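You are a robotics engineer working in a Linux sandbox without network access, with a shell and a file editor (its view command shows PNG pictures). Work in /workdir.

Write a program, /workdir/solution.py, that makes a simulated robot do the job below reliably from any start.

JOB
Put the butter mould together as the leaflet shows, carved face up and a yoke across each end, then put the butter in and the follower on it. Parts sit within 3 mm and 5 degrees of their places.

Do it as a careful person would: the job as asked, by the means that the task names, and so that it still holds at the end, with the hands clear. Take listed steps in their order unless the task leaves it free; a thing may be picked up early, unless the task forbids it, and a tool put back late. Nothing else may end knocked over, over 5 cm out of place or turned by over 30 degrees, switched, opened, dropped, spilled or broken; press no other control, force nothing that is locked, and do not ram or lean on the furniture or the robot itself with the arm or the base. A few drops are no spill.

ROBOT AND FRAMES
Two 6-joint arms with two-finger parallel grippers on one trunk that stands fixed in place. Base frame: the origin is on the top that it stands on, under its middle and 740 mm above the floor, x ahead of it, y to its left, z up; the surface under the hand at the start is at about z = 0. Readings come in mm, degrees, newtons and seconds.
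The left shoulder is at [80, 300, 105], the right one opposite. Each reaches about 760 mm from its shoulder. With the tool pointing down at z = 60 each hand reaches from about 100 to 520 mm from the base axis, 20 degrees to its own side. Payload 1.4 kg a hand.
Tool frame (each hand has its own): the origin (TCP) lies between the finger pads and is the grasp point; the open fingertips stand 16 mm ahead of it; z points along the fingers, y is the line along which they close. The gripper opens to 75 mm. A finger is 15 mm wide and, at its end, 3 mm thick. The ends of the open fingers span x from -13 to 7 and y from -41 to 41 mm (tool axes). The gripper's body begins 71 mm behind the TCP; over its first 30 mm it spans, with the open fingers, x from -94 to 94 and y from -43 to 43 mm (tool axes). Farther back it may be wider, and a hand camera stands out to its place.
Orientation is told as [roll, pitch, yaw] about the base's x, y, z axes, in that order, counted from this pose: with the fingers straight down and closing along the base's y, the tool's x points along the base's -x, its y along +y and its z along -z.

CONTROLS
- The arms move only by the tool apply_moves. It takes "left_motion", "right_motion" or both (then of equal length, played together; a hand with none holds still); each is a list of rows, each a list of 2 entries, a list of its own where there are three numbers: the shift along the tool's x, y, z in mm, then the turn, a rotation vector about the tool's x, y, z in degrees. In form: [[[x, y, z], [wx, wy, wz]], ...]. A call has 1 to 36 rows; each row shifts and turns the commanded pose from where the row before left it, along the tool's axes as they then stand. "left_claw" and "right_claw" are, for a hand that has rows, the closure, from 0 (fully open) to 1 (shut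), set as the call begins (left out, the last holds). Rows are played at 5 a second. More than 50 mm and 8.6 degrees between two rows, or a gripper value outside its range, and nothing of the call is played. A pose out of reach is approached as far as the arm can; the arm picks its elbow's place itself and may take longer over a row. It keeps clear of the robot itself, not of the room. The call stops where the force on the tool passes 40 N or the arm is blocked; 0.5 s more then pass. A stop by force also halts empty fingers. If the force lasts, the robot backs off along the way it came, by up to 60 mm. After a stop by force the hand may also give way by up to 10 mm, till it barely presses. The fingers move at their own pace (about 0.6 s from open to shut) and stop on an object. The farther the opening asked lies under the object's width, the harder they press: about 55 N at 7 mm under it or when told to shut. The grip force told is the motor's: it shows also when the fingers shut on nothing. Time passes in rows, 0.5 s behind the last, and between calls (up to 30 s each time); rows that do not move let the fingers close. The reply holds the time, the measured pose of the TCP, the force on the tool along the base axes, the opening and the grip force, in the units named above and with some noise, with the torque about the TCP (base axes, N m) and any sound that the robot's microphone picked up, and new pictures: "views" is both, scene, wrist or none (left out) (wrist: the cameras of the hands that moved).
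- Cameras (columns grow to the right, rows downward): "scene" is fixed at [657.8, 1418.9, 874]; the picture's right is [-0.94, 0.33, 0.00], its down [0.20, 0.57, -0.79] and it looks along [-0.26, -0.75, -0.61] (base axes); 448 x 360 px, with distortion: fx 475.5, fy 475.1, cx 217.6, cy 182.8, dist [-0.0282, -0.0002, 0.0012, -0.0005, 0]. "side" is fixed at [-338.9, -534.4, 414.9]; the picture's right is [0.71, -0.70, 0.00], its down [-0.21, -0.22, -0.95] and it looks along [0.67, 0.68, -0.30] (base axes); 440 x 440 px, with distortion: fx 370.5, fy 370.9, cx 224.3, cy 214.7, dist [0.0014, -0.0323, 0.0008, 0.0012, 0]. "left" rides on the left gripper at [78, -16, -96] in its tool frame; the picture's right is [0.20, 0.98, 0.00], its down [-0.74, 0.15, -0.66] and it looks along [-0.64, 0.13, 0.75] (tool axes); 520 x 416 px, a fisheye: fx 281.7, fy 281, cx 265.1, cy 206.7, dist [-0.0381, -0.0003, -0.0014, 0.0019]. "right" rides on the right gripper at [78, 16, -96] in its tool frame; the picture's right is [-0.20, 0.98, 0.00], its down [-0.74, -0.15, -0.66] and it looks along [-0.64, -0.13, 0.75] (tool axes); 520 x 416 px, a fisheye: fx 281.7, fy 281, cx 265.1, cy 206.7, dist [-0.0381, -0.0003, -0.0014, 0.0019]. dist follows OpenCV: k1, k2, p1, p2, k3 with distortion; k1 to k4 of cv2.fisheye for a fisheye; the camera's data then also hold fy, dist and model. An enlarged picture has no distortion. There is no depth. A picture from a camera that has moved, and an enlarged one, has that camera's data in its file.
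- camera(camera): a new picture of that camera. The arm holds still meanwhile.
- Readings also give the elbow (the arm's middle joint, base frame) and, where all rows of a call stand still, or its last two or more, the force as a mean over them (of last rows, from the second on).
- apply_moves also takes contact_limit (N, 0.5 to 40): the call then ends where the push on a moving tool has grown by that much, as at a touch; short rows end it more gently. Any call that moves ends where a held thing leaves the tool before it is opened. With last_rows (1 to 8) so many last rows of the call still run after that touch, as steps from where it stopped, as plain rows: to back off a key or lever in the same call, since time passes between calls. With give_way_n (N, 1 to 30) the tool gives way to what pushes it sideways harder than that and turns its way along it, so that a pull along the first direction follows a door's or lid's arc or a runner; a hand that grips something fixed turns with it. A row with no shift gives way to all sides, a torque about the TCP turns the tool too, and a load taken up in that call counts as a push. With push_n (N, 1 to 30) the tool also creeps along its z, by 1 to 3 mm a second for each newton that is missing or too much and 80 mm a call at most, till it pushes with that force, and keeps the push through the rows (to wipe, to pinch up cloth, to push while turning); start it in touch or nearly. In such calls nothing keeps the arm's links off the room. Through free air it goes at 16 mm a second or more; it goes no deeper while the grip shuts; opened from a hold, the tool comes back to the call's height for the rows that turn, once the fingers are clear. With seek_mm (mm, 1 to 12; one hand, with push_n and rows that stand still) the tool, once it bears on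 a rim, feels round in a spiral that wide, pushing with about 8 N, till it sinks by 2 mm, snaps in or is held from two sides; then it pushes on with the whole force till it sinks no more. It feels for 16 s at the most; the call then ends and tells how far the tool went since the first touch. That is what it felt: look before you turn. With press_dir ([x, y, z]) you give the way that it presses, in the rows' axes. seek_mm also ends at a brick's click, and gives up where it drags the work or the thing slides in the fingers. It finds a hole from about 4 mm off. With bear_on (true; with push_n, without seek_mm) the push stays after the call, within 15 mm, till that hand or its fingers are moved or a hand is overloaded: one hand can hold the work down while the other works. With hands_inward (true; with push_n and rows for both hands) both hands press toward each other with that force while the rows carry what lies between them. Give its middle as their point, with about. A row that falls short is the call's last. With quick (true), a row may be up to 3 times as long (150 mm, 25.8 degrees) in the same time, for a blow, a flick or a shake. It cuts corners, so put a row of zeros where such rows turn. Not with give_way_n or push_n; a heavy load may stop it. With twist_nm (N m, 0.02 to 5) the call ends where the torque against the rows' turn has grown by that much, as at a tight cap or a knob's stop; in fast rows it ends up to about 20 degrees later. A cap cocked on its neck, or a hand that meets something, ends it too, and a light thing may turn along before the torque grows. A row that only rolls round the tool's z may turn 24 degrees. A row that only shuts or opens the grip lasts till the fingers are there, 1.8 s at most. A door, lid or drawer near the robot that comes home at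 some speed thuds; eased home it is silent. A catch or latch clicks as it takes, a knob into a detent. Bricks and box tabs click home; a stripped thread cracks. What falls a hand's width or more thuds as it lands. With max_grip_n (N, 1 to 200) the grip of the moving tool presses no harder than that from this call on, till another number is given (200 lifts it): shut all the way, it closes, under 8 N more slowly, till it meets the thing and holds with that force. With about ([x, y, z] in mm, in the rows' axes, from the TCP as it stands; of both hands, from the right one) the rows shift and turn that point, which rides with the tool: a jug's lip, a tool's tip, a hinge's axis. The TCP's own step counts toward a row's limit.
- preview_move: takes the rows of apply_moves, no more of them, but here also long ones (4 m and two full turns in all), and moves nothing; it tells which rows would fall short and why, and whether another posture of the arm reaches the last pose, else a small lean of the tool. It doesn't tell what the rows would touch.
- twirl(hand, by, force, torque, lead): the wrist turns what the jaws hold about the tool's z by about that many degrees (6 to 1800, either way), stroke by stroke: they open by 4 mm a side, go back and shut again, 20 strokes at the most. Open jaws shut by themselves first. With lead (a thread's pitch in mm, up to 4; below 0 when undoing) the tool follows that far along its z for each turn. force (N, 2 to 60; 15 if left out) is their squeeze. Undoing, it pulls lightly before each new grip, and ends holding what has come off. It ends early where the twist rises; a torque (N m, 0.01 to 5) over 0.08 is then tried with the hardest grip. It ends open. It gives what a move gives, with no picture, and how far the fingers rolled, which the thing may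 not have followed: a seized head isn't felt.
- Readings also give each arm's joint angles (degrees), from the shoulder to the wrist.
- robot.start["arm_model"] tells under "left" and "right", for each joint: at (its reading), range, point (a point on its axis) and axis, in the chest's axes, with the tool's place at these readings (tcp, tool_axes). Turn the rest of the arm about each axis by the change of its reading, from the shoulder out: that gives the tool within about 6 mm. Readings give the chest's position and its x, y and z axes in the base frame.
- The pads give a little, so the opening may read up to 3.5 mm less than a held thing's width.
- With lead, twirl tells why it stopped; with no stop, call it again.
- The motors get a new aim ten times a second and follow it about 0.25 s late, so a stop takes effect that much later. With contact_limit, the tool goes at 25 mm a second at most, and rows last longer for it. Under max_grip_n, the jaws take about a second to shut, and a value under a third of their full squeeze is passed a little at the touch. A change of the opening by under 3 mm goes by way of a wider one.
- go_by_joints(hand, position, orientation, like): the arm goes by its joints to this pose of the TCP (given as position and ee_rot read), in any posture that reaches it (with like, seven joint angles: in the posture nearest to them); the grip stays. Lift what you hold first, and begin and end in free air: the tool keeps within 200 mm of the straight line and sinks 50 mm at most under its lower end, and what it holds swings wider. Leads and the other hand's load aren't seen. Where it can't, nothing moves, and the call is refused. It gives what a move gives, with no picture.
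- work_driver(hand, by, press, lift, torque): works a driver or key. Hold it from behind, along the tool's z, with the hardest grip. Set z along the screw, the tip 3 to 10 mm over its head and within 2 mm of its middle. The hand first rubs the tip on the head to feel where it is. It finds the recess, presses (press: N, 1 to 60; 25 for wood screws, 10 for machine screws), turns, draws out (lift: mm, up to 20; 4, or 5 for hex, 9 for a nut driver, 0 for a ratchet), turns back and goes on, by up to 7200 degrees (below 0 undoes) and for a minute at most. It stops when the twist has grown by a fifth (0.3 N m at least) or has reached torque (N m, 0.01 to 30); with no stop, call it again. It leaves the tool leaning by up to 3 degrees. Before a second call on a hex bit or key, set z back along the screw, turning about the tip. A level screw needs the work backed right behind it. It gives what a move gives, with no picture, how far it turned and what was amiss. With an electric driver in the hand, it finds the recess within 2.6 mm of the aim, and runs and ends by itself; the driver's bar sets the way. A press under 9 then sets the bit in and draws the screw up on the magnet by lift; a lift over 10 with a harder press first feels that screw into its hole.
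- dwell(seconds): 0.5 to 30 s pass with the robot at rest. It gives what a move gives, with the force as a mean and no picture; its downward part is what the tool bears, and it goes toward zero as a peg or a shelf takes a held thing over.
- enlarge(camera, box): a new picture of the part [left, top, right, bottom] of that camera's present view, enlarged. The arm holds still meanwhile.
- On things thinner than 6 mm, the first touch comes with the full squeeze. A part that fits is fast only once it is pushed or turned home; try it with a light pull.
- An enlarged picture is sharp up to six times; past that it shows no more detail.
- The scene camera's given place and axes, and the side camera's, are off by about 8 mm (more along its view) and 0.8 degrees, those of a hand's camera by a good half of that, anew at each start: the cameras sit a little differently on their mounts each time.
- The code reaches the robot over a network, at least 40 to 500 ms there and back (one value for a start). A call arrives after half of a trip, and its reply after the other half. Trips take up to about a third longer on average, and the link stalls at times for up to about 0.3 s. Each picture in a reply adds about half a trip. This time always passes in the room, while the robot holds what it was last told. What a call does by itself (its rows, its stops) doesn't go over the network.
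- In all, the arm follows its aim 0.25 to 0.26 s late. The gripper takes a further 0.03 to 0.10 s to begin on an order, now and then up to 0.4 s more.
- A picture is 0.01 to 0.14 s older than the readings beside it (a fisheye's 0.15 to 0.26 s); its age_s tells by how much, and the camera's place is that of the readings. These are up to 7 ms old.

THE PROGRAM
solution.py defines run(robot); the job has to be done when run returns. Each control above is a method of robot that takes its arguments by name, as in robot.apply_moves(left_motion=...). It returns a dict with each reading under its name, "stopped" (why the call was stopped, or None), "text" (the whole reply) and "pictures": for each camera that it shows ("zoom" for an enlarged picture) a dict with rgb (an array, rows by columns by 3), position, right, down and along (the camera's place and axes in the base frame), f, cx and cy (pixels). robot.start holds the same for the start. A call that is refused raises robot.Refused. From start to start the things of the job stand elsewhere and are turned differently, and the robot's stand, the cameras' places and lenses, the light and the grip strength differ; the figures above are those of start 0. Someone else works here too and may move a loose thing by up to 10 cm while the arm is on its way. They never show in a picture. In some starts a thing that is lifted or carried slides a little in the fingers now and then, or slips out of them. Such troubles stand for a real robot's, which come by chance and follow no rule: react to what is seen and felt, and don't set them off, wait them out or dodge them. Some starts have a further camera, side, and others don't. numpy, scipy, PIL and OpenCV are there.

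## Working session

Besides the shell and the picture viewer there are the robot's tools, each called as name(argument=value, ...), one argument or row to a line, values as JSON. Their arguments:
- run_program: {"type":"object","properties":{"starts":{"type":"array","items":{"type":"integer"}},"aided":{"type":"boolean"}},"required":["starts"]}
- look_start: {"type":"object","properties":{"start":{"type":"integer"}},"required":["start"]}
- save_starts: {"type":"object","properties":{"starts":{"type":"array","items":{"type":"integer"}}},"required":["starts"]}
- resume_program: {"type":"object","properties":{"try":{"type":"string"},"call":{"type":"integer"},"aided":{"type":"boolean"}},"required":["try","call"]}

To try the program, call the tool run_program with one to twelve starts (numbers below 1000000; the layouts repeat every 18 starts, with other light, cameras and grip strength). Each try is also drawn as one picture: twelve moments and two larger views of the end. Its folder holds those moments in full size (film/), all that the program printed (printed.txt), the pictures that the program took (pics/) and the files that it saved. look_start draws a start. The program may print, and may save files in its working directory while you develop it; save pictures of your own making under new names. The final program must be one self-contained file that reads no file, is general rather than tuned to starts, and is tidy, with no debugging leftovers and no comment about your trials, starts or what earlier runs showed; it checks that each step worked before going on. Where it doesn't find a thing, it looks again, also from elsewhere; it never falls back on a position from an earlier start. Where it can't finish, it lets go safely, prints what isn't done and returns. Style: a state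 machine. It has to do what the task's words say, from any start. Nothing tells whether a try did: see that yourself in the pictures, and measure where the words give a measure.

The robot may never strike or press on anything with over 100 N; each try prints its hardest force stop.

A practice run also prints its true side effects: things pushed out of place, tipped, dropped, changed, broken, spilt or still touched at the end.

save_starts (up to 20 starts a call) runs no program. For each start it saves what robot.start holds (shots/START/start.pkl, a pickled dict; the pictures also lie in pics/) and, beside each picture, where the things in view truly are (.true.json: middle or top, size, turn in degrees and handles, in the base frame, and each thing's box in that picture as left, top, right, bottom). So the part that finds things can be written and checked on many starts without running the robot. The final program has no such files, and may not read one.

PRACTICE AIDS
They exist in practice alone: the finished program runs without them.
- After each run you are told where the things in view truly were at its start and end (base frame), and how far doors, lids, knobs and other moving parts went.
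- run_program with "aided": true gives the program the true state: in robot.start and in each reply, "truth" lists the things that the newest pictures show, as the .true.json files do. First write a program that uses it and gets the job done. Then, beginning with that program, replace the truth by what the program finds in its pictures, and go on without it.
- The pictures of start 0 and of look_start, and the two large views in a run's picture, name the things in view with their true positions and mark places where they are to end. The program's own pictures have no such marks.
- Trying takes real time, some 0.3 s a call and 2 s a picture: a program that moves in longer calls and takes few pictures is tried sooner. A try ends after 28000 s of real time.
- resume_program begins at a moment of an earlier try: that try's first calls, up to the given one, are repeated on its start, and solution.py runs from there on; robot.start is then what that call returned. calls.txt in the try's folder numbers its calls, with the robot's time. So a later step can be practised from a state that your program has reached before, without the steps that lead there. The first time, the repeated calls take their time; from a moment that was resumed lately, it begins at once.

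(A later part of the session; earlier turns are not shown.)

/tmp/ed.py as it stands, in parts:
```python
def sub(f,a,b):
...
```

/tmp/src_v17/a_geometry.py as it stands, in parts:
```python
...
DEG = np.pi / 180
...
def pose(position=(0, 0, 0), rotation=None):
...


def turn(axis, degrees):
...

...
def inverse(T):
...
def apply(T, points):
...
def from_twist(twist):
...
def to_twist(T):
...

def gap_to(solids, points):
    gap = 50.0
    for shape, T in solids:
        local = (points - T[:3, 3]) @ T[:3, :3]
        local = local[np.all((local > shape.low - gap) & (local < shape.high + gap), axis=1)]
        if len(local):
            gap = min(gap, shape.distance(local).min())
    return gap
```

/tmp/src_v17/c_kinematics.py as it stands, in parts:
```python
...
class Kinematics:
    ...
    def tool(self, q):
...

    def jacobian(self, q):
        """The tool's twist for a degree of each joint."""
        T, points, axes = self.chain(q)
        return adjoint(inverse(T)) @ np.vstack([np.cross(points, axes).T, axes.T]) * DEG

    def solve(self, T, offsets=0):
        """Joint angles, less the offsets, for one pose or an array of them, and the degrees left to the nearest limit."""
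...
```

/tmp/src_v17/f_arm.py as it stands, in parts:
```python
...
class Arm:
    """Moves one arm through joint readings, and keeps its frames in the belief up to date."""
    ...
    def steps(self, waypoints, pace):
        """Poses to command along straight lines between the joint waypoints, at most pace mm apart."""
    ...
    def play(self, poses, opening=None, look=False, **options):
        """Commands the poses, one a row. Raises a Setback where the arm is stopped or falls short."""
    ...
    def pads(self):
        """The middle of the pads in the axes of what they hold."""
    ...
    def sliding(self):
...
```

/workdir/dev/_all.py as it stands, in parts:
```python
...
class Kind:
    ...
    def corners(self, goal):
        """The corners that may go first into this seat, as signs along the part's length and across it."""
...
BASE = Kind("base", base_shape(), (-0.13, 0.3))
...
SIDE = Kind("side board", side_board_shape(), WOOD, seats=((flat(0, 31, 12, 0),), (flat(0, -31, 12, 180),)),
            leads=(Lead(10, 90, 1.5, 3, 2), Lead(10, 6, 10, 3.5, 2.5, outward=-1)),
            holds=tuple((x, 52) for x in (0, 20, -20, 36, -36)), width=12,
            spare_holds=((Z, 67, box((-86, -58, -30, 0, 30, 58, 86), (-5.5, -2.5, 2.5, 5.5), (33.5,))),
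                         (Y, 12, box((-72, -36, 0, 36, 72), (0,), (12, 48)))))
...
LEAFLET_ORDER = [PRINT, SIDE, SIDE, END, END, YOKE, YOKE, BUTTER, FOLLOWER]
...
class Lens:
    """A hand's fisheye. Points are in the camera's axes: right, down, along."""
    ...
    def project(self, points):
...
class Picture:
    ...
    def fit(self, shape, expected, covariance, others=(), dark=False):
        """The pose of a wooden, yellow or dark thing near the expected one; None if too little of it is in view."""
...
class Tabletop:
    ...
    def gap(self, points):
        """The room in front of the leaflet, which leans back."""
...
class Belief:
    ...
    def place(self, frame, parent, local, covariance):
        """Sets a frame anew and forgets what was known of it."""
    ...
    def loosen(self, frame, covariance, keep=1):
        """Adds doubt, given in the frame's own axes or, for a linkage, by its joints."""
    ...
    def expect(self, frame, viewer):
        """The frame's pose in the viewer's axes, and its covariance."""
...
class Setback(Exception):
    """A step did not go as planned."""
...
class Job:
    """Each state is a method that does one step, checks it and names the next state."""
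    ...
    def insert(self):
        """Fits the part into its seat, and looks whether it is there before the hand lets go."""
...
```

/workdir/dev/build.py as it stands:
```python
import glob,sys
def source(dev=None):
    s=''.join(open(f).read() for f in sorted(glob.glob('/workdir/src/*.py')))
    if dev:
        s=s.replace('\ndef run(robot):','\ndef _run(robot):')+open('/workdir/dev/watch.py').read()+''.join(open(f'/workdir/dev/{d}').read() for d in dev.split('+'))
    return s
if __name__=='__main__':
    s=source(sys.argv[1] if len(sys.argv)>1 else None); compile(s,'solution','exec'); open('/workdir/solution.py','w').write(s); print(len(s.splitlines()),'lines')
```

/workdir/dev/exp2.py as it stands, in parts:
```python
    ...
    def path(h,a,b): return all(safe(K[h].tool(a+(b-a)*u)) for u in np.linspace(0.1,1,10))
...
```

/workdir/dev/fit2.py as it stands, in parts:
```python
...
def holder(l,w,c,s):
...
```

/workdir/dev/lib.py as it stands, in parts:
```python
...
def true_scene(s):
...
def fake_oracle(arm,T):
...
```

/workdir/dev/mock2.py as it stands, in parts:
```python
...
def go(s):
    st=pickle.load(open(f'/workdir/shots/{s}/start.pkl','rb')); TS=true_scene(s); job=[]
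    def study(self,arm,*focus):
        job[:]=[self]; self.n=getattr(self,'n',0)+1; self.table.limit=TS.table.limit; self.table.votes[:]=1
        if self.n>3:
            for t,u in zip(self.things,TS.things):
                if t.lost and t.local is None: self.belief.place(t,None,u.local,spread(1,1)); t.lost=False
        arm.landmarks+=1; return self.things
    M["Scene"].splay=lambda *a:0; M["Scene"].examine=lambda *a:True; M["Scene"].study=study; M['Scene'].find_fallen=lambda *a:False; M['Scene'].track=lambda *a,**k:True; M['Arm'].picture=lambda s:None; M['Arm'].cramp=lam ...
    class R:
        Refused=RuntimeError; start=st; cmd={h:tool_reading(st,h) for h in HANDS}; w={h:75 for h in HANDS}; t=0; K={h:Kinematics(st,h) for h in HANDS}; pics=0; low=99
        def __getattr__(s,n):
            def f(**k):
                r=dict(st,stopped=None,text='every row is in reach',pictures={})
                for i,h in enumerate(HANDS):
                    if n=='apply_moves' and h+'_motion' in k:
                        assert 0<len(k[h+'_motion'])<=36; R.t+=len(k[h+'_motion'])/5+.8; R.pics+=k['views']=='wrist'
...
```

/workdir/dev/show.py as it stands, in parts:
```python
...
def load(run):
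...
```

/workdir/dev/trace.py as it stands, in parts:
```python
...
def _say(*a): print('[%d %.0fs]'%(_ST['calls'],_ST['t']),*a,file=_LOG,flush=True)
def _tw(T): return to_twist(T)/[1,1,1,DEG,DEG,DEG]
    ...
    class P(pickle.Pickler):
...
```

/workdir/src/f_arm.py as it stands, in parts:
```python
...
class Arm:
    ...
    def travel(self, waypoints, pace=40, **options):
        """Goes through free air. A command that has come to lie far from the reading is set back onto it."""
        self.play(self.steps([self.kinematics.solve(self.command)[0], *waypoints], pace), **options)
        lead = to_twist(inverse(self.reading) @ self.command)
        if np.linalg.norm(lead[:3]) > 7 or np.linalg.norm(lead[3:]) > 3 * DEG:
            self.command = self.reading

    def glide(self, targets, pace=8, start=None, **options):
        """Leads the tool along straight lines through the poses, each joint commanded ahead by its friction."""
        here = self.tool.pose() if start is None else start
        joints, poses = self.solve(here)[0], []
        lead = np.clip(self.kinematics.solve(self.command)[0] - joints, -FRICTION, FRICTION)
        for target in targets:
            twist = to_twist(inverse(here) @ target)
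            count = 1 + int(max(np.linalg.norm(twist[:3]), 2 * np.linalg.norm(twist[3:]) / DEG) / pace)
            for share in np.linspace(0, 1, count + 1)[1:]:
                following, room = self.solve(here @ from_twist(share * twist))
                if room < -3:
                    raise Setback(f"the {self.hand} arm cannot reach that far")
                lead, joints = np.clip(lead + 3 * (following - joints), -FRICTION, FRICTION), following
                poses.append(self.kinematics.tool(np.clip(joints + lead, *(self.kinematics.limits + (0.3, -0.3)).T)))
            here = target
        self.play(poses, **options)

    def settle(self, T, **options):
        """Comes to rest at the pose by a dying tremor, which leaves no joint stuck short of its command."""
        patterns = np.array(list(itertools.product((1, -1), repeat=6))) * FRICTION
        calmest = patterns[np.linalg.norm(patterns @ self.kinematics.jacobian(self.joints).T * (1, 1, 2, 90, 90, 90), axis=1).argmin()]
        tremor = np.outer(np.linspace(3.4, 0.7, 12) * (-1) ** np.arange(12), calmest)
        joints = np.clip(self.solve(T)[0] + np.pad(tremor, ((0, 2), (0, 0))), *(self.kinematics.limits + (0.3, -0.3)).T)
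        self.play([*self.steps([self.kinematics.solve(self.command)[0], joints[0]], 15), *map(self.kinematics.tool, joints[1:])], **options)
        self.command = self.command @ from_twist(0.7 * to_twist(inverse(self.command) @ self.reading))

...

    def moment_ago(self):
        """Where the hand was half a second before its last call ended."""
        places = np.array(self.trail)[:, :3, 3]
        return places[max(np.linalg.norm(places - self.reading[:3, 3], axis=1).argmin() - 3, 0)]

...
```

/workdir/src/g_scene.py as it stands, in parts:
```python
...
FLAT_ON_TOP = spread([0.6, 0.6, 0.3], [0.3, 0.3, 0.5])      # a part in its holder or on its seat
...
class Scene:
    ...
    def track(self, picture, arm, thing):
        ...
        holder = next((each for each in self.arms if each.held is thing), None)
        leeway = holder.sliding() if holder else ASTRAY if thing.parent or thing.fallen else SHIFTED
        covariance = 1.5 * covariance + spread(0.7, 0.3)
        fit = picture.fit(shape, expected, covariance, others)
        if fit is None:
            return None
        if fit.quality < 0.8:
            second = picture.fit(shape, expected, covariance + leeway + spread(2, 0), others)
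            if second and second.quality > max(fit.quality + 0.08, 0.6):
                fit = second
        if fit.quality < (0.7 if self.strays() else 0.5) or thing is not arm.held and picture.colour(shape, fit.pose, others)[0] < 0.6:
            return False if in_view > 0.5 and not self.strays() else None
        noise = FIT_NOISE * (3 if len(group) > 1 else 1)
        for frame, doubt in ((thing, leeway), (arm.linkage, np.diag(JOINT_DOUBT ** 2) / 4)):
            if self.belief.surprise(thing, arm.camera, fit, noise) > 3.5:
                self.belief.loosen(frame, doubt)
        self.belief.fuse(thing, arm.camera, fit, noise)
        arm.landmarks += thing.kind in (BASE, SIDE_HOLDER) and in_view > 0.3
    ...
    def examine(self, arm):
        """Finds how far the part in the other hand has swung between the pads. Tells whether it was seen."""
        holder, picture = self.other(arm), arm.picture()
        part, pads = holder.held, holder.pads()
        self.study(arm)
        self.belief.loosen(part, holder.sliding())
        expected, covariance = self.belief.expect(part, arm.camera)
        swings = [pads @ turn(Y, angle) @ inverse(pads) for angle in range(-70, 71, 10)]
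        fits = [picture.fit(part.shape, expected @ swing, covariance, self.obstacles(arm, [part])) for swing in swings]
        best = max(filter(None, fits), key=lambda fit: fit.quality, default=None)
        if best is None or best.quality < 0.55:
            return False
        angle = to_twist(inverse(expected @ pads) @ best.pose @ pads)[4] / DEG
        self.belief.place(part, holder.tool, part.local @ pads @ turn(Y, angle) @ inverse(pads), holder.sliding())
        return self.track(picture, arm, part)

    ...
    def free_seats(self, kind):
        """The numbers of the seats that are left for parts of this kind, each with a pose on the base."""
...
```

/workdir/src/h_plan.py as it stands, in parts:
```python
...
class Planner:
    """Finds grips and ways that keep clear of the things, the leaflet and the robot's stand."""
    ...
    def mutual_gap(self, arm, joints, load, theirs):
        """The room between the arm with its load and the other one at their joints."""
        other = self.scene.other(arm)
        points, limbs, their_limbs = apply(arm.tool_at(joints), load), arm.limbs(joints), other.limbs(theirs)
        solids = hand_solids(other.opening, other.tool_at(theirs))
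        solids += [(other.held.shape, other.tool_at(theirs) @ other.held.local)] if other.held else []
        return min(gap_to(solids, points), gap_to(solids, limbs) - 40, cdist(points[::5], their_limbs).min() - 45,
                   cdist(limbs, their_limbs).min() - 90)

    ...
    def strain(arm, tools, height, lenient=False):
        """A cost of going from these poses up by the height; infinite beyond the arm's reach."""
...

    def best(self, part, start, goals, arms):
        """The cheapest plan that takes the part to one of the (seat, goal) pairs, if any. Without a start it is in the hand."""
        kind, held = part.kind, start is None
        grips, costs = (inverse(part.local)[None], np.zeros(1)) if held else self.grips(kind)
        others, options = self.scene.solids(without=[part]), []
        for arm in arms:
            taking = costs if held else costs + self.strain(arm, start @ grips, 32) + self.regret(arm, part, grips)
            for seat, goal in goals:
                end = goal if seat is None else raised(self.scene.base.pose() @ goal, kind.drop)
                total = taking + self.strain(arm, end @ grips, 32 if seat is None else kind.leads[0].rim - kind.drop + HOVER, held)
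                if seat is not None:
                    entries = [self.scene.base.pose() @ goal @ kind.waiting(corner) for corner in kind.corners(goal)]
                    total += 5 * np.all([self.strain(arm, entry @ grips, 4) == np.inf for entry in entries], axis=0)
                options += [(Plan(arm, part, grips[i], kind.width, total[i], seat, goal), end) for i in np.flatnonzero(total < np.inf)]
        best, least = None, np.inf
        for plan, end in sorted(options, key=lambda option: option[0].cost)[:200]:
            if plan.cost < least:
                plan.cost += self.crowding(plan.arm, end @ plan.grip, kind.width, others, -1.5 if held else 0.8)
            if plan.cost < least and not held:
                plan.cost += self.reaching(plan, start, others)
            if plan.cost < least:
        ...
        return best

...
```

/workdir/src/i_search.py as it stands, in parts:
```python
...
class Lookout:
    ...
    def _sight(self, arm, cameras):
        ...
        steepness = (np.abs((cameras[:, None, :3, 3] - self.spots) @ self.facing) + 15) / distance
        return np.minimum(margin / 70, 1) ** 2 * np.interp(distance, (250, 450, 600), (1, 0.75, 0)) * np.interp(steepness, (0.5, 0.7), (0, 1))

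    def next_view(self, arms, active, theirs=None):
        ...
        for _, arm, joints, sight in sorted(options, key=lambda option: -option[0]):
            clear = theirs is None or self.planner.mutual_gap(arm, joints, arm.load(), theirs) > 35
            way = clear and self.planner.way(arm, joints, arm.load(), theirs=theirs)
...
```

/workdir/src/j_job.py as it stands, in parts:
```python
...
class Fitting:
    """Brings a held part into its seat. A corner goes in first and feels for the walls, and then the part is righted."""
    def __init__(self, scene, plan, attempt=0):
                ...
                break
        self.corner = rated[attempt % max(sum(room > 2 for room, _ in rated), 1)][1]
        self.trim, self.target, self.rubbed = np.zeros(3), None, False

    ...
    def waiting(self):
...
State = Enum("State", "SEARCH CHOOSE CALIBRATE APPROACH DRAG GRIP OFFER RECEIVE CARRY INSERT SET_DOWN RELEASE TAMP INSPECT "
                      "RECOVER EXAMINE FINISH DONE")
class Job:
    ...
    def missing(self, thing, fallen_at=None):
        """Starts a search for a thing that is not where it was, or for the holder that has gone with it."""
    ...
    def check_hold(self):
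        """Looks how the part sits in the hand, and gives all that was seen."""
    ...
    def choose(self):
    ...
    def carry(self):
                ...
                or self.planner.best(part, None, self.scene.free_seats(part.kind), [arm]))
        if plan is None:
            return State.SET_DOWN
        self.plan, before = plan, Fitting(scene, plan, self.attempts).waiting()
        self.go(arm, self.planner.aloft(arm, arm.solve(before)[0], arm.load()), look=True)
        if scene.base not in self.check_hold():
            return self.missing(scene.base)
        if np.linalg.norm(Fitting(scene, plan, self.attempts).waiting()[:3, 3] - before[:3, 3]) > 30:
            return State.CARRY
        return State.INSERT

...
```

View /tmp/show.png

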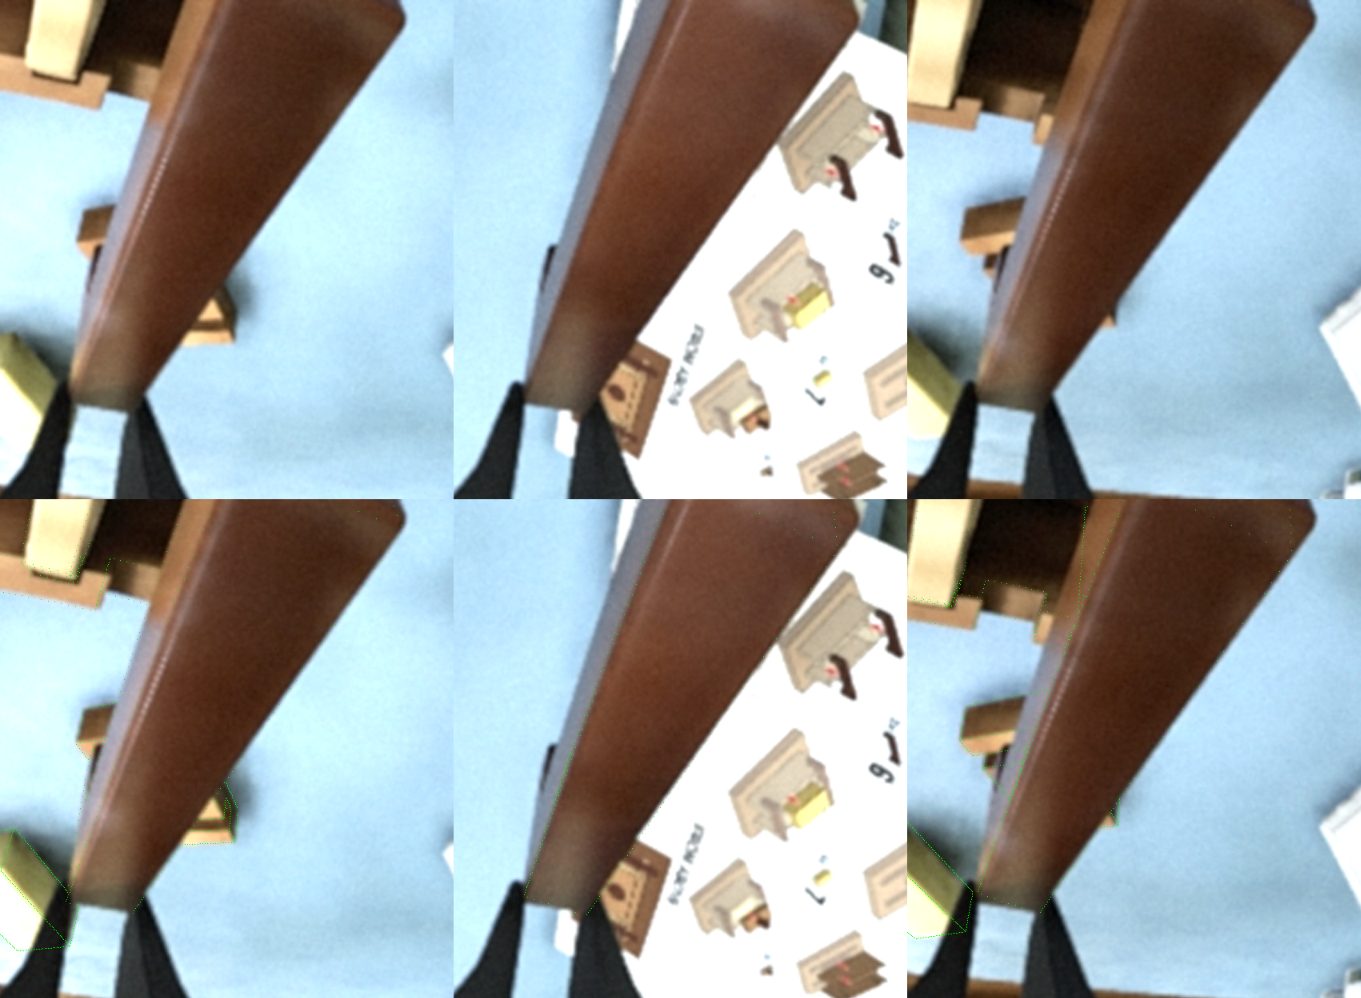

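```bash
cd /workdir; cp -r src /tmp/src_v18; python3 - <<'E'
exec(open('/tmp/ed.py').read())
sub('src/a_geometry.py',"def gap_to(solids, points):\n    gap = 50.0\n","def gap_to(solids, points, gap=50.0):\n    \"\"\"The room between the points and the solids, if it is less than this gap.\"\"\"\n")
sub('src/h_plan.py',"gap_to(solids, limbs) - 40,","gap_to(solids, limbs, 90) - 40,")
sub('src/i_search.py',"""        return np.minimum(margin / 70, 1) ** 2 * np.interp(distance, (250, 450, 600), (1, 0.75, 0)) * np.interp(steepness, (0.5, 0.7), (0, 1))""",
"""        return (np.minimum(margin / 70, 1) ** 2 * np.interp(distance, (120, 160, 250, 450, 600), (0, 1, 1, 0.75, 0))
                * np.interp(steepness, (0.5, 0.7), (0, 1)))""")
sub('src/i_search.py',"theirs) > 35","theirs) > 30")
# false second fits of a held part
sub('src/g_scene.py',"""            if second and second.quality > max(fit.quality + 0.08, 0.6):
""","""            if second and second.quality > max(fit.quality + 0.08, 0.6) and (not holder or holder.allows(inverse(expected) @ second.pose)):
""")
sub('src/f_arm.py',"""    def moment_ago(self):""","""    def allows(self, slip):
        \"\"\"Whether the held part could have moved so, its faces staying on the pads.\"\"\"
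        across = self.pads()[:3, 1]
        return across @ slip[:3, :3] @ across > np.cos(5 * DEG)

    def moment_ago(self):""")
sub('src/g_scene.py',"""        self.belief.loosen(part, holder.sliding())
        expected, covariance = self.belief.expect(part, arm.camera)
        swings = [pads @ turn(Y, angle) @ inverse(pads) for angle in range(-70, 71, 10)]
""","""        expected, covariance = self.belief.expect(part, arm.camera)
        swings, covariance = [pads @ turn(Y, angle) @ inverse(pads) for angle in range(-72, 73, 12)], covariance + 3 * holder.sliding()
""")
sub('src/g_scene.py',"""        angle = to_twist(inverse(expected @ pads) @ best.pose @ pads)[4] / DEG
        self.belief.place(part, holder.tool, part.local @ pads @ turn(Y, angle) @ inverse(pads), holder.sliding())
""","""        slip = from_twist(to_twist(inverse(expected @ pads) @ best.pose @ pads) * (1, 0, 1, 0, 1, 0))
        self.belief.loosen(part, holder.sliding())
        part.local = part.local @ pads @ slip @ inverse(pads)
""")
sub('src/g_scene.py',"Finds how far the part in the other hand has swung between the pads.","Finds how far the part in the other hand has slid and swung between the pads.")
# sight of the base
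sub('src/h_plan.py',"""    def best(self, part, start, goals, arms):""","""    def blindness(self, arm, tools):
        \"\"\"A cost of the base being out of the camera's sight from these poses.\"\"\"
        cameras, points = tools @ arm.camera.local, apply(self.scene.base.pose(), BASE.shape.points[::25])
        pixels = arm.lens.project((points - cameras[:, None, :3, 3]) @ cameras[:, :3, :3])
        return 25 * np.maximum(0.45 - np.all((pixels > 5) & (pixels < arm.lens.size), axis=2).mean(1), 0)

    def best(self, part, start, goals, arms):""")
sub('src/h_plan.py',"""                    total += 5 * np.all([self.strain(arm, entry @ grips, 4) == np.inf for entry in entries], axis=0)
""","""                    total += 5 * np.all([self.strain(arm, entry @ grips, 4) == np.inf for entry in entries], axis=0)
                    total += self.blindness(arm, entries[0] @ grips)
""")
# unreachable entry
sub('src/j_job.py',"""        self.corner = rated[attempt % max(sum(room > 2 for room, _ in rated), 1)][1]
""","""        self.room, self.corner = rated[attempt % max(sum(room > 2 for room, _ in rated), 1)]
""")
sub('src/j_job.py',"""        if plan is None:
            return State.SET_DOWN
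        self.plan, before""","""        if plan is None or Fitting(scene, plan).room < -1.5:
            return State.SET_DOWN
        self.plan, before""")
sub('src/j_job.py',"""        if scene.base not in self.check_hold():
            return self.missing(scene.base)
""","""        if scene.base not in self.check_hold():
            self.attempts += not scene.base.missed
            return self.missing(scene.base)
""")
sub('src/f_arm.py',"""        self.play(self.steps([self.kinematics.solve(self.command)[0], *waypoints], pace), **options)
""","""        self.play(self.steps([self.kinematics.solve(self.command)[0], *map(self.kinematics.within, waypoints)], pace), **options)
""")
sub('src/f_arm.py',"self.kinematics.tool(np.clip(joints + lead, *(self.kinematics.limits + (0.3, -0.3)).T))","self.kinematics.tool(self.kinematics.within(joints + lead))")
sub('src/f_arm.py',"np.clip(self.solve(T)[0] + np.pad(tremor, ((0, 2), (0, 0))), *(self.kinematics.limits + (0.3, -0.3)).T)","self.kinematics.within(self.solve(T)[0] + np.pad(tremor, ((0, 2), (0, 0))))")
sub('src/c_kinematics.py',"""    def jacobian(self, q):""","""    def within(self, q):
        return np.clip(q, *(self.limits + (0.3, -0.3)).T)

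    def jacobian(self, q):""")
E
cat > dev/blind.py <<'E'
from lib import *
Arm.cramp=lambda a,T:0 if fake_oracle(a,T) else np.inf
b0=Planner.blindness
for s in range(int(sys.argv[1]),18,2):
    S=true_scene(s); P=Planner(S); out=[]
    for kind in LEAFLET_ORDER:
        parts=[t for t in S.things if t.kind is kind and t.seat is None]; r=[]
        for on in (0,1):
            Planner.blindness=b0 if on else (lambda self,arm,tools:0*b0(self,arm,tools))
            p=P.choose(parts)
            if p is None or p.seat is None: r.append('-'); continue
            e=S.base.pose()@p.goal@kind.waiting(kind.corners(p.goal)[0])@p.grip
            r.append('%.1f/%.1f'%(b0(P,p.arm,e[None])[0],p.cost))
        out.append(kind.name[0]+':'+'>'.join(r) if not r[0].startswith('0.0') else '.')
        part=p.part; seat,goal=(p.seat,p.goal) if p.seat is not None else S.free_seats(kind)[0]
        S.belief.place(part,S.base,goal,FLAT_ON_TOP); part.seat=seat
    print(s,*out,flush=True)
E
cd dev; (timeout 500 python3 blind.py 0 > /tmp/b0.txt 2>&1 &) ; sleep 3; timeout 500 python3 blind.py 1; sleep 5; cat /tmp/b0.txt
```

```text
1 . . . . . . . . .
3 . . . . . . . . .
5 . . . . . . . . .
7 . . . . . . y:0.6/5.6>0.6/6.2 . .
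9 . . . . . . . . .
11 . . . . . . . . .
13 . . . . . . . . .
15 . . . . . . . b:->- .
17 . . . . . . . . .
0 . . . . . . . . .
2 . . . . . . . . .
4 . . . . . . . . .
6 . . . . . . . . .
8 . . . . . . . . .
10 . . . . . . . . .
12 . . . . . . . . .
14 . . . . . . . . .
16 . . . . . . . . .
```

```bash
cd /workdir/dev; cat > /tmp/t.py <<'E'
import sys; sys.path.insert(0,'/workdir/dev')
from show import *
import re
for run in ('023_start313','023_start312','023_start318','023_start319'):
    log,dump=load(run); T=open(glob.glob(f'/workdir/runs/{run}*')[-1]+'/trace.txt').read(); out=[]
    for c,st,name in re.findall(r'\[(\d+) \d+s\] == (CARRY|INSERT) (\w+)',T):
        e=[x for x in dump if x[0]==int(c)+1]
        if not e: continue
        L=Lens(log[0][2]['pictures'][e[-1][1]]); B=[P for n,P in e[-1][4] if n=='base']
        if not B: out.append(st[0]+name[0]+'-'); continue
        px=L.project(apply(B[0],BASE.shape.points[::25])); out.append('%s%s%.2f'%(st[0],name[0],np.all((px>5)&(px<L.size),axis=1).mean()))
    print(run,*out)
E
timeout 300 python3 /tmp/t.py
```

```text
023_start313 Cp0.83 Ip0.85 Cs0.74 Is0.80 Cs0.93 Is0.96 Ie1.00 Ce1.00 Ie1.00 Ce1.00 Ie1.00 Ce0.56 Ie0.63 Ce0.71 Ie0.78 Cy0.96 Iy0.96 Cy0.12 Cy0.20 Cy0.12 Cy0.18 Cy0.10 Cy0.11 Cy0.14 Cy0.12 Cy0.12 Cy0.41 Cy1.00 Iy1.00 Cy1.00 Cy0.27 Iy0.35 Cb0.68 Ib0.64 Cf1.00 If1.00
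023_start312 Cp0.81 Ip0.83 Cs0.74 Is0.80 Cs0.77 Is0.80 Cs1.00 Is0.93 Ce0.88 Ie0.88 Ce0.86 Ie0.88 Ce0.90 Ie0.93 Ce0.96 Ie0.96 Ce0.87 Ce0.79 Ie0.82 Ce0.77 Ie0.82 Cy0.88 Iy0.91 Iy0.87 Iy0.88 Cb0.78 Ib0.78 Cb0.82 Cb0.78 Cb0.82 Cb0.78 Cb0.15 Cb0.64 Ib0.66 Cf0.83 If0.84
023_start318 Cp0.82 Ip0.85 Cs0.83 Is0.87 Cs0.86 Is0.87 Cs0.82 Is0.86 Cs0.86 Is0.87 Cs0.83 Is0.87 Cs0.73 Is0.85 Cs0.66 Is0.79 Cs0.68 Is0.83 Ce0.77 Ie0.87 Ce0.86 Ie0.91 Ce0.51 Ie0.61 Ce0.66 Ce0.44 Ie0.52 Cy0.89 Iy0.90 Cy0.90 Iy0.94 Cy0.61 Iy0.79 Cb0.62 Ib0.60 Cb1.00 Cb0.70 Ib0.71 Cb0.70 Cb0.74 Cb0.72 Cb0.71 Cb0.98 Cb0.59 Ib0.59 Cf0.72 If0.72
023_start319 Cp0.82 Ip0.84 Cs0.66 Is0.74 Cs0.78 Is0.86 Ce0.90 Ie0.93 Ce0.93 Ie0.96 Ce0.96 Ce0.93 Ie0.96 Ce0.67 Ie0.72 Ce0.85 Ie0.86 Cy0.66 Iy0.74 Iy0.97 Cb1.00 Cb0.70 Ib0.72 Cb0.78 Cb0.70 Cb0.74 Cb0.70 Cb0.83 Ib0.82 Cf0.78 If0.78
```

```bash
cd /workdir; cat > dev/fake.py <<'E'

# ---- falsifies the believed hold, to try the look from the side
_hold0=Job.check_hold; _exam0=Job.examine; _FK={}; _FR=[]
def _hold(self):
    r=_hold0(self); part=self.arm.held
    if not _FR: _FR.append(np.random.default_rng(1+int(self.robot.start['pictures']['left']['rgb'].sum())))
    R=_FR[0]
    if part not in _FK and self.plan.seat is not None:
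        _FK[part]=None
        if R.random()<.4:
            _FK[part]=part.local.copy(); p=self.arm.pads(); e=np.r_[R.uniform(-7,7),0,R.uniform(-4,10),0,R.uniform(-40,40)*DEG*(part.kind is not SIDE or .4),0]
            part.local=part.local@p@from_twist(e)@inverse(p); _say('  FALSIFIED',part.kind.name,e/[1,1,1,DEG,DEG,DEG]); raise Setback('falsified')
    return r
def _exam(self):
    part=self.arm.held; r=_exam0(self)
    if _FK.get(part) is not None:
        _say('  RESIDUAL',part.kind.name,_tw(inverse(_FK[part])@part.local),'corner %.1f'%np.linalg.norm(apply(_FK[part]-part.local,part.shape.corners),axis=1).max())
        if np.linalg.norm(apply(_FK[part]-part.local,part.shape.corners),axis=1).max()>6: part.local=_FK[part]
        _FK[part]=None; self.attempts-=1
    return r
Job.check_hold=_hold; Job.examine=_exam
E
sed -i "s/^TESTS=.*/TESTS={'print block':(.3,0),'side board':(.3,0),'end board':(.6,0),'yoke':(.7,0),'butter':(.7,0),'follower':(.7,0)}; UPTO=9; ONCE=True/" dev/scen.py
sed -i 's/M\["Scene"\].examine=lambda \*a:True;/M["Scene"].examine=lambda *a:print("view ok") or True;/' dev/mock2.py
cd dev; timeout 550 python3 mock2.py 3 | uniq -c | head -40; grep -c EXAMINE /tmp/trace.txt
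```

```text
      1   gap -1.7 23 [('base', array([ -6., -24.,  16.]))]
      1   gap -1.8 23 [('base', array([ -6., -24.,  16.]))]
      3   gap -1.8 24 [('base', array([ -6., -24.,  16.]))]
      1 insert: the print block is not in its seat yet
      1   gap -1.8 25 [('base', array([ -6., -24.,  16.]))]
      1 view ok
      1 insert: the print block is not in its seat yet
      1 view ok
      1   gap -2.4 69 [('base', array([  7., -24.,  16.]))]
      3   gap -2.4 70 [('base', array([  7., -24.,  16.]))]
      1 insert: the side board is not in its seat yet
      1 view ok
      1 insert: the side board is not in its seat yet
      1 view ok
      1 insert: the side board is not in its seat yet
      1 view ok
      1 insert: the side board is not in its seat yet
      1 view ok
      1 insert: the side board is not in its seat yet
      1 view ok
      1 insert: the side board is not in its seat yet
      1 view ok
      1 insert: the end board is not in its seat yet
      1 view ok
      1 insert: the end board is not in its seat yet
      1 view ok
      1 insert: the end board is not in its seat yet
      1 view ok
      1 insert: the end board is not in its seat yet
      1 view ok
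      1 insert: the end board is not in its seat yet
      1 view ok
      1 insert: the end board is not in its seat yet
      1 view ok
      1 The mould is together, with the butter and the follower in it.
      1 real 33 s cpu 33 s calls 620 pics 4
      1 3 sim time 1335 pics 122
14
```

```bash
cd /workdir; python3 dev/build.py trace.py+scen.py+fake.py
```

```text
2517 lines
```

run_program(
  starts=[321,322,323,324,325,326],
  aided=true,
)

```text
start 321: the program ran to its end; ended at 1267 s after 456 calls; force stops 0; side effects: none; picture: runs/024_start321/film.png
truly, at the start (base frame, mm): mould base middle [342.0, -37.0, 11.0], turned -92.0 degrees; carved print block middle [474.0, 70.0, 10.0], turned -97.0 degrees; side board middle [403.0, 240.0, 42.0], turned -87.0 degrees; end board middle [257.0, -261.0, 44.0], turned -107.0 degrees; dark yoke middle [427.0, -229.0, 16.0], turned 67.0 degrees; side board middle [339.0, 237.0, 42.0], turned 93.0 degrees; end board middle [275.0, -203.0, 44.0], turned -107.0 degrees; dark yoke middle [219.0, -77.0, 16.0], turned 7.0 degrees; block of cold butter middle [175.0, -388.0, 24.0], turned 126.0 degrees; follower with a knob middle [141.0, 85.0, 21.0], turned 89.0 degrees; side board holder middle [371.0, 238.0, 11.0], turned -87.0 degrees; end board holder middle [266.0, -232.0, 11.0], turned -107.0 degrees; marble slab middle [258.0, -433.0, 5.0], turned -109.0 degrees; leaflet middle [673.0, 8.0, 133.0], turned -92.0 degrees; chives jar middle [733.0, -585.0, 55.0], turned -102.0 degrees
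truly, at the end (base frame, mm): mould base middle [344.0, -39.0, 11.0], turned -91.0 degrees; carved print block middle [344.0, -39.0, 25.0], turned -91.0 degrees; side board middle [375.0, -40.0, 45.0], turned -91.0 degrees; end board middle [342.0, -94.0, 58.0], turned -91.0 degrees; dark yoke middle [342.0, -113.0, 72.0], turned -91.0 degrees; side board middle [312.0, -39.0, 45.0], turned 89.0 degrees; end board middle [345.0, 16.0, 58.0], turned -91.0 degrees; dark yoke middle [345.0, 35.0, 72.0], turned 89.0 degrees; block of cold butter middle [343.0, -41.0, 52.0], turned 89.0 degrees; follower with a knob middle [342.0, -39.0, 91.0], turned 89.0 degrees; marble slab middle [258.0, -433.0, 5.0], turned -109.0 degrees; end board holder middle [266.0, -232.0, 11.0], turned -107.0 degrees; side board holder middle [377.0, 239.0, 11.0], turned -87.0 degrees
carry: let go on purpose
carry: falsified
carry: the side board has slid in the hand
insert: the side board did not go in
carry: falsified
carry: let go on purpose
offer: the yoke is not in the hand as it should be
carry: falsified
insert: the yoke did not go in
carry: let go on purpose
carry: falsified
carry: the butter has slid in the hand
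carry: let go on purpose
carry: the right arm was stopped: stopped in row 10 (right hand): the held thing left the tool; the commanded pose is now the measured one
The mould is together, with the butter and the follower in it.
real 1974 s cpu 252 s calls 457 pics 130

start 322: the program ran to its end; ended at 159 s after 29 calls; force stops 0; side effects: none; picture: runs/024_start322/film.png
truly, at the start (base frame, mm): mould base middle [315.0, 50.0, 11.0], turned -90.0 degrees; carved print block middle [149.0, 86.0, 10.0], turned -124.0 degrees; side board middle [412.0, 297.0, 42.0], turned -87.0 degrees; end board middle [206.0, -110.0, 44.0], turned -82.0 degrees; dark yoke middle [438.0, -2.0, 16.0], turned -12.0 degrees; side board middle [348.0, 293.0, 42.0], turned 93.0 degrees; end board middle [197.0, -50.0, 44.0], turned -82.0 degrees; dark yoke middle [461.0, 169.0, 16.0], turned 98.0 degrees; block of cold butter middle [396.0, -290.0, 25.0], turned 136.0 degrees; follower with a knob middle [221.0, 459.0, 21.0], turned 35.0 degrees; side board holder middle [380.0, 295.0, 11.0], turned -87.0 degrees; marble slab middle [439.0, -249.0, 5.0], turned -116.0 degrees; end board holder middle [202.0, -80.0, 11.0], turned -82.0 degrees; leaflet middle [673.0, 59.0, 133.0], turned -99.0 degrees; chives jar middle [733.0, -485.0, 55.0], turned -102.0 degrees
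truly, at the end (base frame, mm): mould base middle [315.0, 50.0, 11.0], turned -90.0 degrees; carved print block middle [176.0, 70.0, 10.0], turned -120.0 degrees; side board middle [412.0, 297.0, 42.0], turned -87.0 degrees; end board middle [206.0, -110.0, 44.0], turned -82.0 degrees; dark yoke middle [438.0, -2.0, 16.0], turned -12.0 degrees; side board middle [348.0, 293.0, 42.0], turned 93.0 degrees; end board middle [197.0, -50.0, 44.0], turned -82.0 degrees; dark yoke middle [461.0, 169.0, 16.0], turned 98.0 degrees; block of cold butter middle [396.0, -290.0, 25.0], turned 136.0 degrees; follower with a knob middle [221.0, 459.0, 21.0], turned 35.0 degrees; side board holder middle [380.0, 295.0, 11.0], turned -87.0 degrees
carry: let go on purpose
WATCHDOG
Traceback (most recent call last):
  File "solution.py", line 2344, in _guard
    body(Spy())
    ~~~~^^^^^^^
  File "solution.py", line 2448, in _body
    try: _run(Count())
         ~~~~^^^^^^^^^
  File "solution.py", line 2320, in _run
    Job(robot).run()
    ~~~~~~~~~~~~~~^^
  File "solution.py", line 1937, in run
    state = getattr(self, state.name.lower())()
  File "solution.py", line 2369, in g
    try: r=f(self)
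           ~^^^^^^
  File "solution.py", line 2030, in search
    if len(scene.snapshots) >= 3 and not scene.find_fallen(part) and len(scene.snapshots) > 9:
                                         ~~~~~~~~~~~~~~~~~^^^^^^
  File "solution.py", line 2489, in _few
    if len(self.snapshots)>6: raise KeyboardInterrupt
                              ^^^^^^^^^^^^^^^^^^^^^^^
KeyboardInterrupt
real 252 s cpu 99 s calls 30 pics 16

start 323: the program ran to its end; ended at 1381 s after 547 calls; force stops 0; side effects: none; picture: runs/024_start323/film.png
truly, at the start (base frame, mm): mould base middle [324.0, 180.0, 11.0], turned -161.0 degrees; carved print block middle [165.0, 417.0, 10.0], turned 153.0 degrees; side board middle [400.0, 423.0, 42.0], turned -92.0 degrees; end board middle [263.0, -43.0, 44.0], turned -64.0 degrees; dark yoke middle [463.0, -134.0, 16.0], turned -8.0 degrees; side board middle [336.0, 425.0, 42.0], turned 88.0 degrees; end board middle [237.0, 11.0, 44.0], turned -64.0 degrees; dark yoke middle [389.0, 40.0, 16.0], turned 111.0 degrees; block of cold butter middle [147.0, -103.0, 18.0], turned -75.0 degrees; follower with a knob middle [220.0, 556.0, 21.0], turned 99.0 degrees; marble slab middle [315.0, -195.0, 5.0], turned -90.0 degrees; side board holder middle [368.0, 424.0, 11.0], turned -92.0 degrees; end board holder middle [250.0, -16.0, 11.0], turned -64.0 degrees; chives jar middle [733.0, -385.0, 55.0], turned -102.0 degrees; dairy salt jar middle [745.0, -485.0, 55.0], turned -82.0 degrees; leaflet middle [647.0, 78.0, 133.0], turned -79.0 degrees
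truly, at the end (base frame, mm): mould base middle [324.0, 181.0, 11.0], turned -161.0 degrees; carved print block middle [324.0, 181.0, 25.0], turned -161.0 degrees; side board middle [335.0, 151.0, 45.0], turned -161.0 degrees; end board middle [272.0, 163.0, 58.0], turned -161.0 degrees; dark yoke middle [255.0, 157.0, 72.0], turned 19.0 degrees; side board middle [315.0, 210.0, 45.0], turned 19.0 degrees; end board middle [377.0, 198.0, 58.0], turned -161.0 degrees; dark yoke middle [395.0, 204.0, 72.0], turned 19.0 degrees; block of cold butter middle [325.0, 181.0, 52.0], turned 19.0 degrees; follower with a knob middle [325.0, 179.0, 91.0], turned 19.0 degrees; side board holder middle [369.0, 427.0, 11.0], turned -94.0 degrees; marble slab middle [315.0, -195.0, 5.0], turned -90.0 degrees
carry: falsified
insert: the side board did not go in
carry: the side board has slid in the hand
carry: falsified
insert: the side board did not go in
carry: let go on purpose
offer: the end board has slid in the hand
insert: the end board did not go in
examine: the right arm was stopped: stopped in row 17 (right hand): the held thing left the tool; the commanded pose is now the measured one
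carry: falsified
carry: let go on purpose
carry: falsified
carry: let go on purpose
carry: the left arm was stopped: stopped in row 9 (left hand): the held thing left the tool; the commanded pose is now the measured one
inspect: the follower does not sit in its place
The mould is together, with the butter and the follower in it.
real 2208 s cpu 275 s calls 548 pics 151

start 324: the program ran to its end; ended at 983 s after 404 calls; force stops 0; side effects: none; picture: runs/024_start324/film.png
truly, at the start (base frame, mm): mould base middle [360.0, 342.0, 11.0], turned 41.0 degrees; carved print block middle [60.0, 544.0, 10.0], turned -54.0 degrees; side board middle [429.0, 602.0, 42.0], turned -77.0 degrees; end board middle [195.0, 97.0, 44.0], turned -78.0 degrees; dark yoke middle [472.0, 84.0, 16.0], turned 28.0 degrees; side board middle [367.0, 588.0, 42.0], turned 103.0 degrees; end board middle [182.0, 156.0, 44.0], turned -78.0 degrees; dark yoke middle [371.0, 162.0, 16.0], turned 62.0 degrees; block of cold butter middle [154.0, -6.0, 18.0], turned -11.0 degrees; follower with a knob middle [350.0, 807.0, 21.0], turned 77.0 degrees; leaflet middle [670.0, 227.0, 133.0], turned -84.0 degrees; end board holder middle [189.0, 126.0, 11.0], turned -78.0 degrees; side board holder middle [398.0, 595.0, 11.0], turned -77.0 degrees; marble slab middle [315.0, 5.0, 5.0], turned -90.0 degrees; dairy salt jar middle [745.0, -285.0, 55.0], turned -82.0 degrees; chives jar middle [733.0, -185.0, 55.0], turned -102.0 degrees
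truly, at the end (base frame, mm): mould base middle [361.0, 341.0, 11.0], turned 42.0 degrees; carved print block middle [361.0, 341.0, 25.0], turned -138.0 degrees; side board middle [382.0, 318.0, 45.0], turned -138.0 degrees; end board middle [320.0, 305.0, 58.0], turned -138.0 degrees; dark yoke middle [417.0, 391.0, 72.0], turned 42.0 degrees; side board middle [341.0, 365.0, 45.0], turned 42.0 degrees; end board middle [403.0, 378.0, 58.0], turned -138.0 degrees; dark yoke middle [306.0, 293.0, 72.0], turned 42.0 degrees; block of cold butter middle [360.0, 340.0, 52.0], turned 43.0 degrees; follower with a knob middle [361.0, 343.0, 91.0], turned 42.0 degrees; side board holder middle [398.0, 595.0, 11.0], turned -77.0 degrees
carry: let go on purpose
carry: falsified
carry: falsified
carry: falsified
insert: the end board did not go in
insert: the end board did not go in
insert: the end board is not in its seat yet
insert: the yoke is not in its seat yet
carry: let go on purpose
carry: let go on purpose
The mould is together, with the butter and the follower in it.
real 1693 s cpu 192 s calls 405 pics 105

start 325: the program ran to its end; ended at 1536 s after 514 calls; force stops 0; side effects: none; picture: runs/024_start325/film.png
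truly, at the start (base frame, mm): mould base middle [401.0, 169.0, 11.0], turned -40.0 degrees; carved print block middle [250.0, 466.0, 10.0], turned 16.0 degrees; side board middle [486.0, 426.0, 42.0], turned -68.0 degrees; end board middle [291.0, -55.0, 44.0], turned -130.0 degrees; dark yoke middle [422.0, -204.0, 16.0], turned -157.0 degrees; side board middle [427.0, 402.0, 42.0], turned 112.0 degrees; end board middle [329.0, -9.0, 44.0], turned -130.0 degrees; dark yoke middle [445.0, -62.0, 16.0], turned 105.0 degrees; block of cold butter middle [143.0, -172.0, 18.0], turned 20.0 degrees; follower with a knob middle [187.0, 242.0, 21.0], turned 6.0 degrees; side board holder middle [456.0, 414.0, 11.0], turned -68.0 degrees; marble slab middle [315.0, -195.0, 5.0], turned -90.0 degrees; end board holder middle [310.0, -32.0, 11.0], turned -130.0 degrees; leaflet middle [688.0, 138.0, 133.0], turned -86.0 degrees; chives jar middle [733.0, -385.0, 55.0], turned -102.0 degrees; dairy salt jar middle [745.0, -485.0, 55.0], turned -82.0 degrees
truly, at the end (base frame, mm): mould base middle [403.0, 174.0, 11.0], turned -40.0 degrees; carved print block middle [403.0, 175.0, 25.0], turned -40.0 degrees; side board middle [423.0, 199.0, 45.0], turned -40.0 degrees; end board middle [360.0, 209.0, 58.0], turned -40.0 degrees; dark yoke middle [460.0, 128.0, 72.0], turned -40.0 degrees; side board middle [383.0, 151.0, 45.0], turned 140.0 degrees; end board middle [445.0, 139.0, 58.0], turned 140.0 degrees; dark yoke middle [346.0, 222.0, 72.0], turned 140.0 degrees; block of cold butter middle [402.0, 176.0, 52.0], turned 141.0 degrees; follower with a knob middle [402.0, 174.0, 91.0], turned 140.0 degrees; side board holder middle [456.0, 414.0, 11.0], turned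 -68.0 degrees
carry: falsified
carry: let go on purpose
carry: falsified
carry: let go on purpose
carry: falsified
grip: the fingers did not close on the yoke
carry: let go on purpose
carry: the right arm was stopped: stopped in row 9 (right hand): the held thing left the tool; the commanded pose is now the measured one
carry: falsified
carry: falsified
carry: let go on purpose
The mould is together, with the butter and the follower in it.
real 2493 s cpu 399 s calls 515 pics 187

start 326: the program ran to its end; ended at 1055 s after 396 calls; force stops 0; side effects: none; picture: runs/024_start326/film.png
truly, at the start (base frame, mm): mould base middle [318.0, 41.0, 11.0], turned 107.0 degrees; carved print block middle [178.0, 243.0, 10.0], turned -14.0 degrees; side board middle [439.0, 311.0, 42.0], turned -65.0 degrees; end board middle [232.0, -195.0, 44.0], turned -102.0 degrees; dark yoke middle [354.0, -155.0, 16.0], turned 6.0 degrees; side board middle [381.0, 284.0, 42.0], turned 115.0 degrees; end board middle [244.0, -136.0, 44.0], turned -102.0 degrees; dark yoke middle [451.0, 133.0, 16.0], turned 178.0 degrees; block of cold butter middle [452.0, -158.0, 18.0], turned 10.0 degrees; follower with a knob middle [396.0, 496.0, 21.0], turned 11.0 degrees; side board holder middle [410.0, 297.0, 11.0], turned -65.0 degrees; marble slab middle [315.0, -295.0, 5.0], turned -90.0 degrees; end board holder middle [238.0, -166.0, 11.0], turned -102.0 degrees; leaflet middle [658.0, 10.0, 133.0], turned -87.0 degrees; chives jar middle [733.0, -485.0, 55.0], turned -102.0 degrees
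truly, at the end (base frame, mm): mould base middle [317.0, 44.0, 11.0], turned 106.0 degrees; carved print block middle [316.0, 44.0, 25.0], turned -74.0 degrees; side board middle [346.0, 53.0, 45.0], turned -74.0 degrees; end board middle [332.0, -9.0, 58.0], turned 106.0 degrees; dark yoke middle [337.0, -27.0, 72.0], turned -74.0 degrees; side board middle [286.0, 35.0, 45.0], turned 106.0 degrees; end board middle [301.0, 97.0, 58.0], turned -74.0 degrees; dark yoke middle [295.0, 115.0, 72.0], turned 106.0 degrees; block of cold butter middle [317.0, 42.0, 52.0], turned 106.0 degrees; follower with a knob middle [315.0, 42.0, 91.0], turned -74.0 degrees; marble slab middle [315.0, -295.0, 5.0], turned -90.0 degrees; side board holder middle [410.0, 297.0, 11.0], turned -65.0 degrees
carry: let go on purpose
carry: falsified
carry: falsified
inspect: the end board does not sit in its place
carry: let go on purpose
insert: the yoke did not go in
carry: falsified
carry: the left arm was stopped: stopped in row 8 (left hand): the held thing left the tool; the commanded pose is now the measured one
carry: falsified
The mould is together, with the butter and the follower in it.
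real 1721 s cpu 233 s calls 397 pics 120
```

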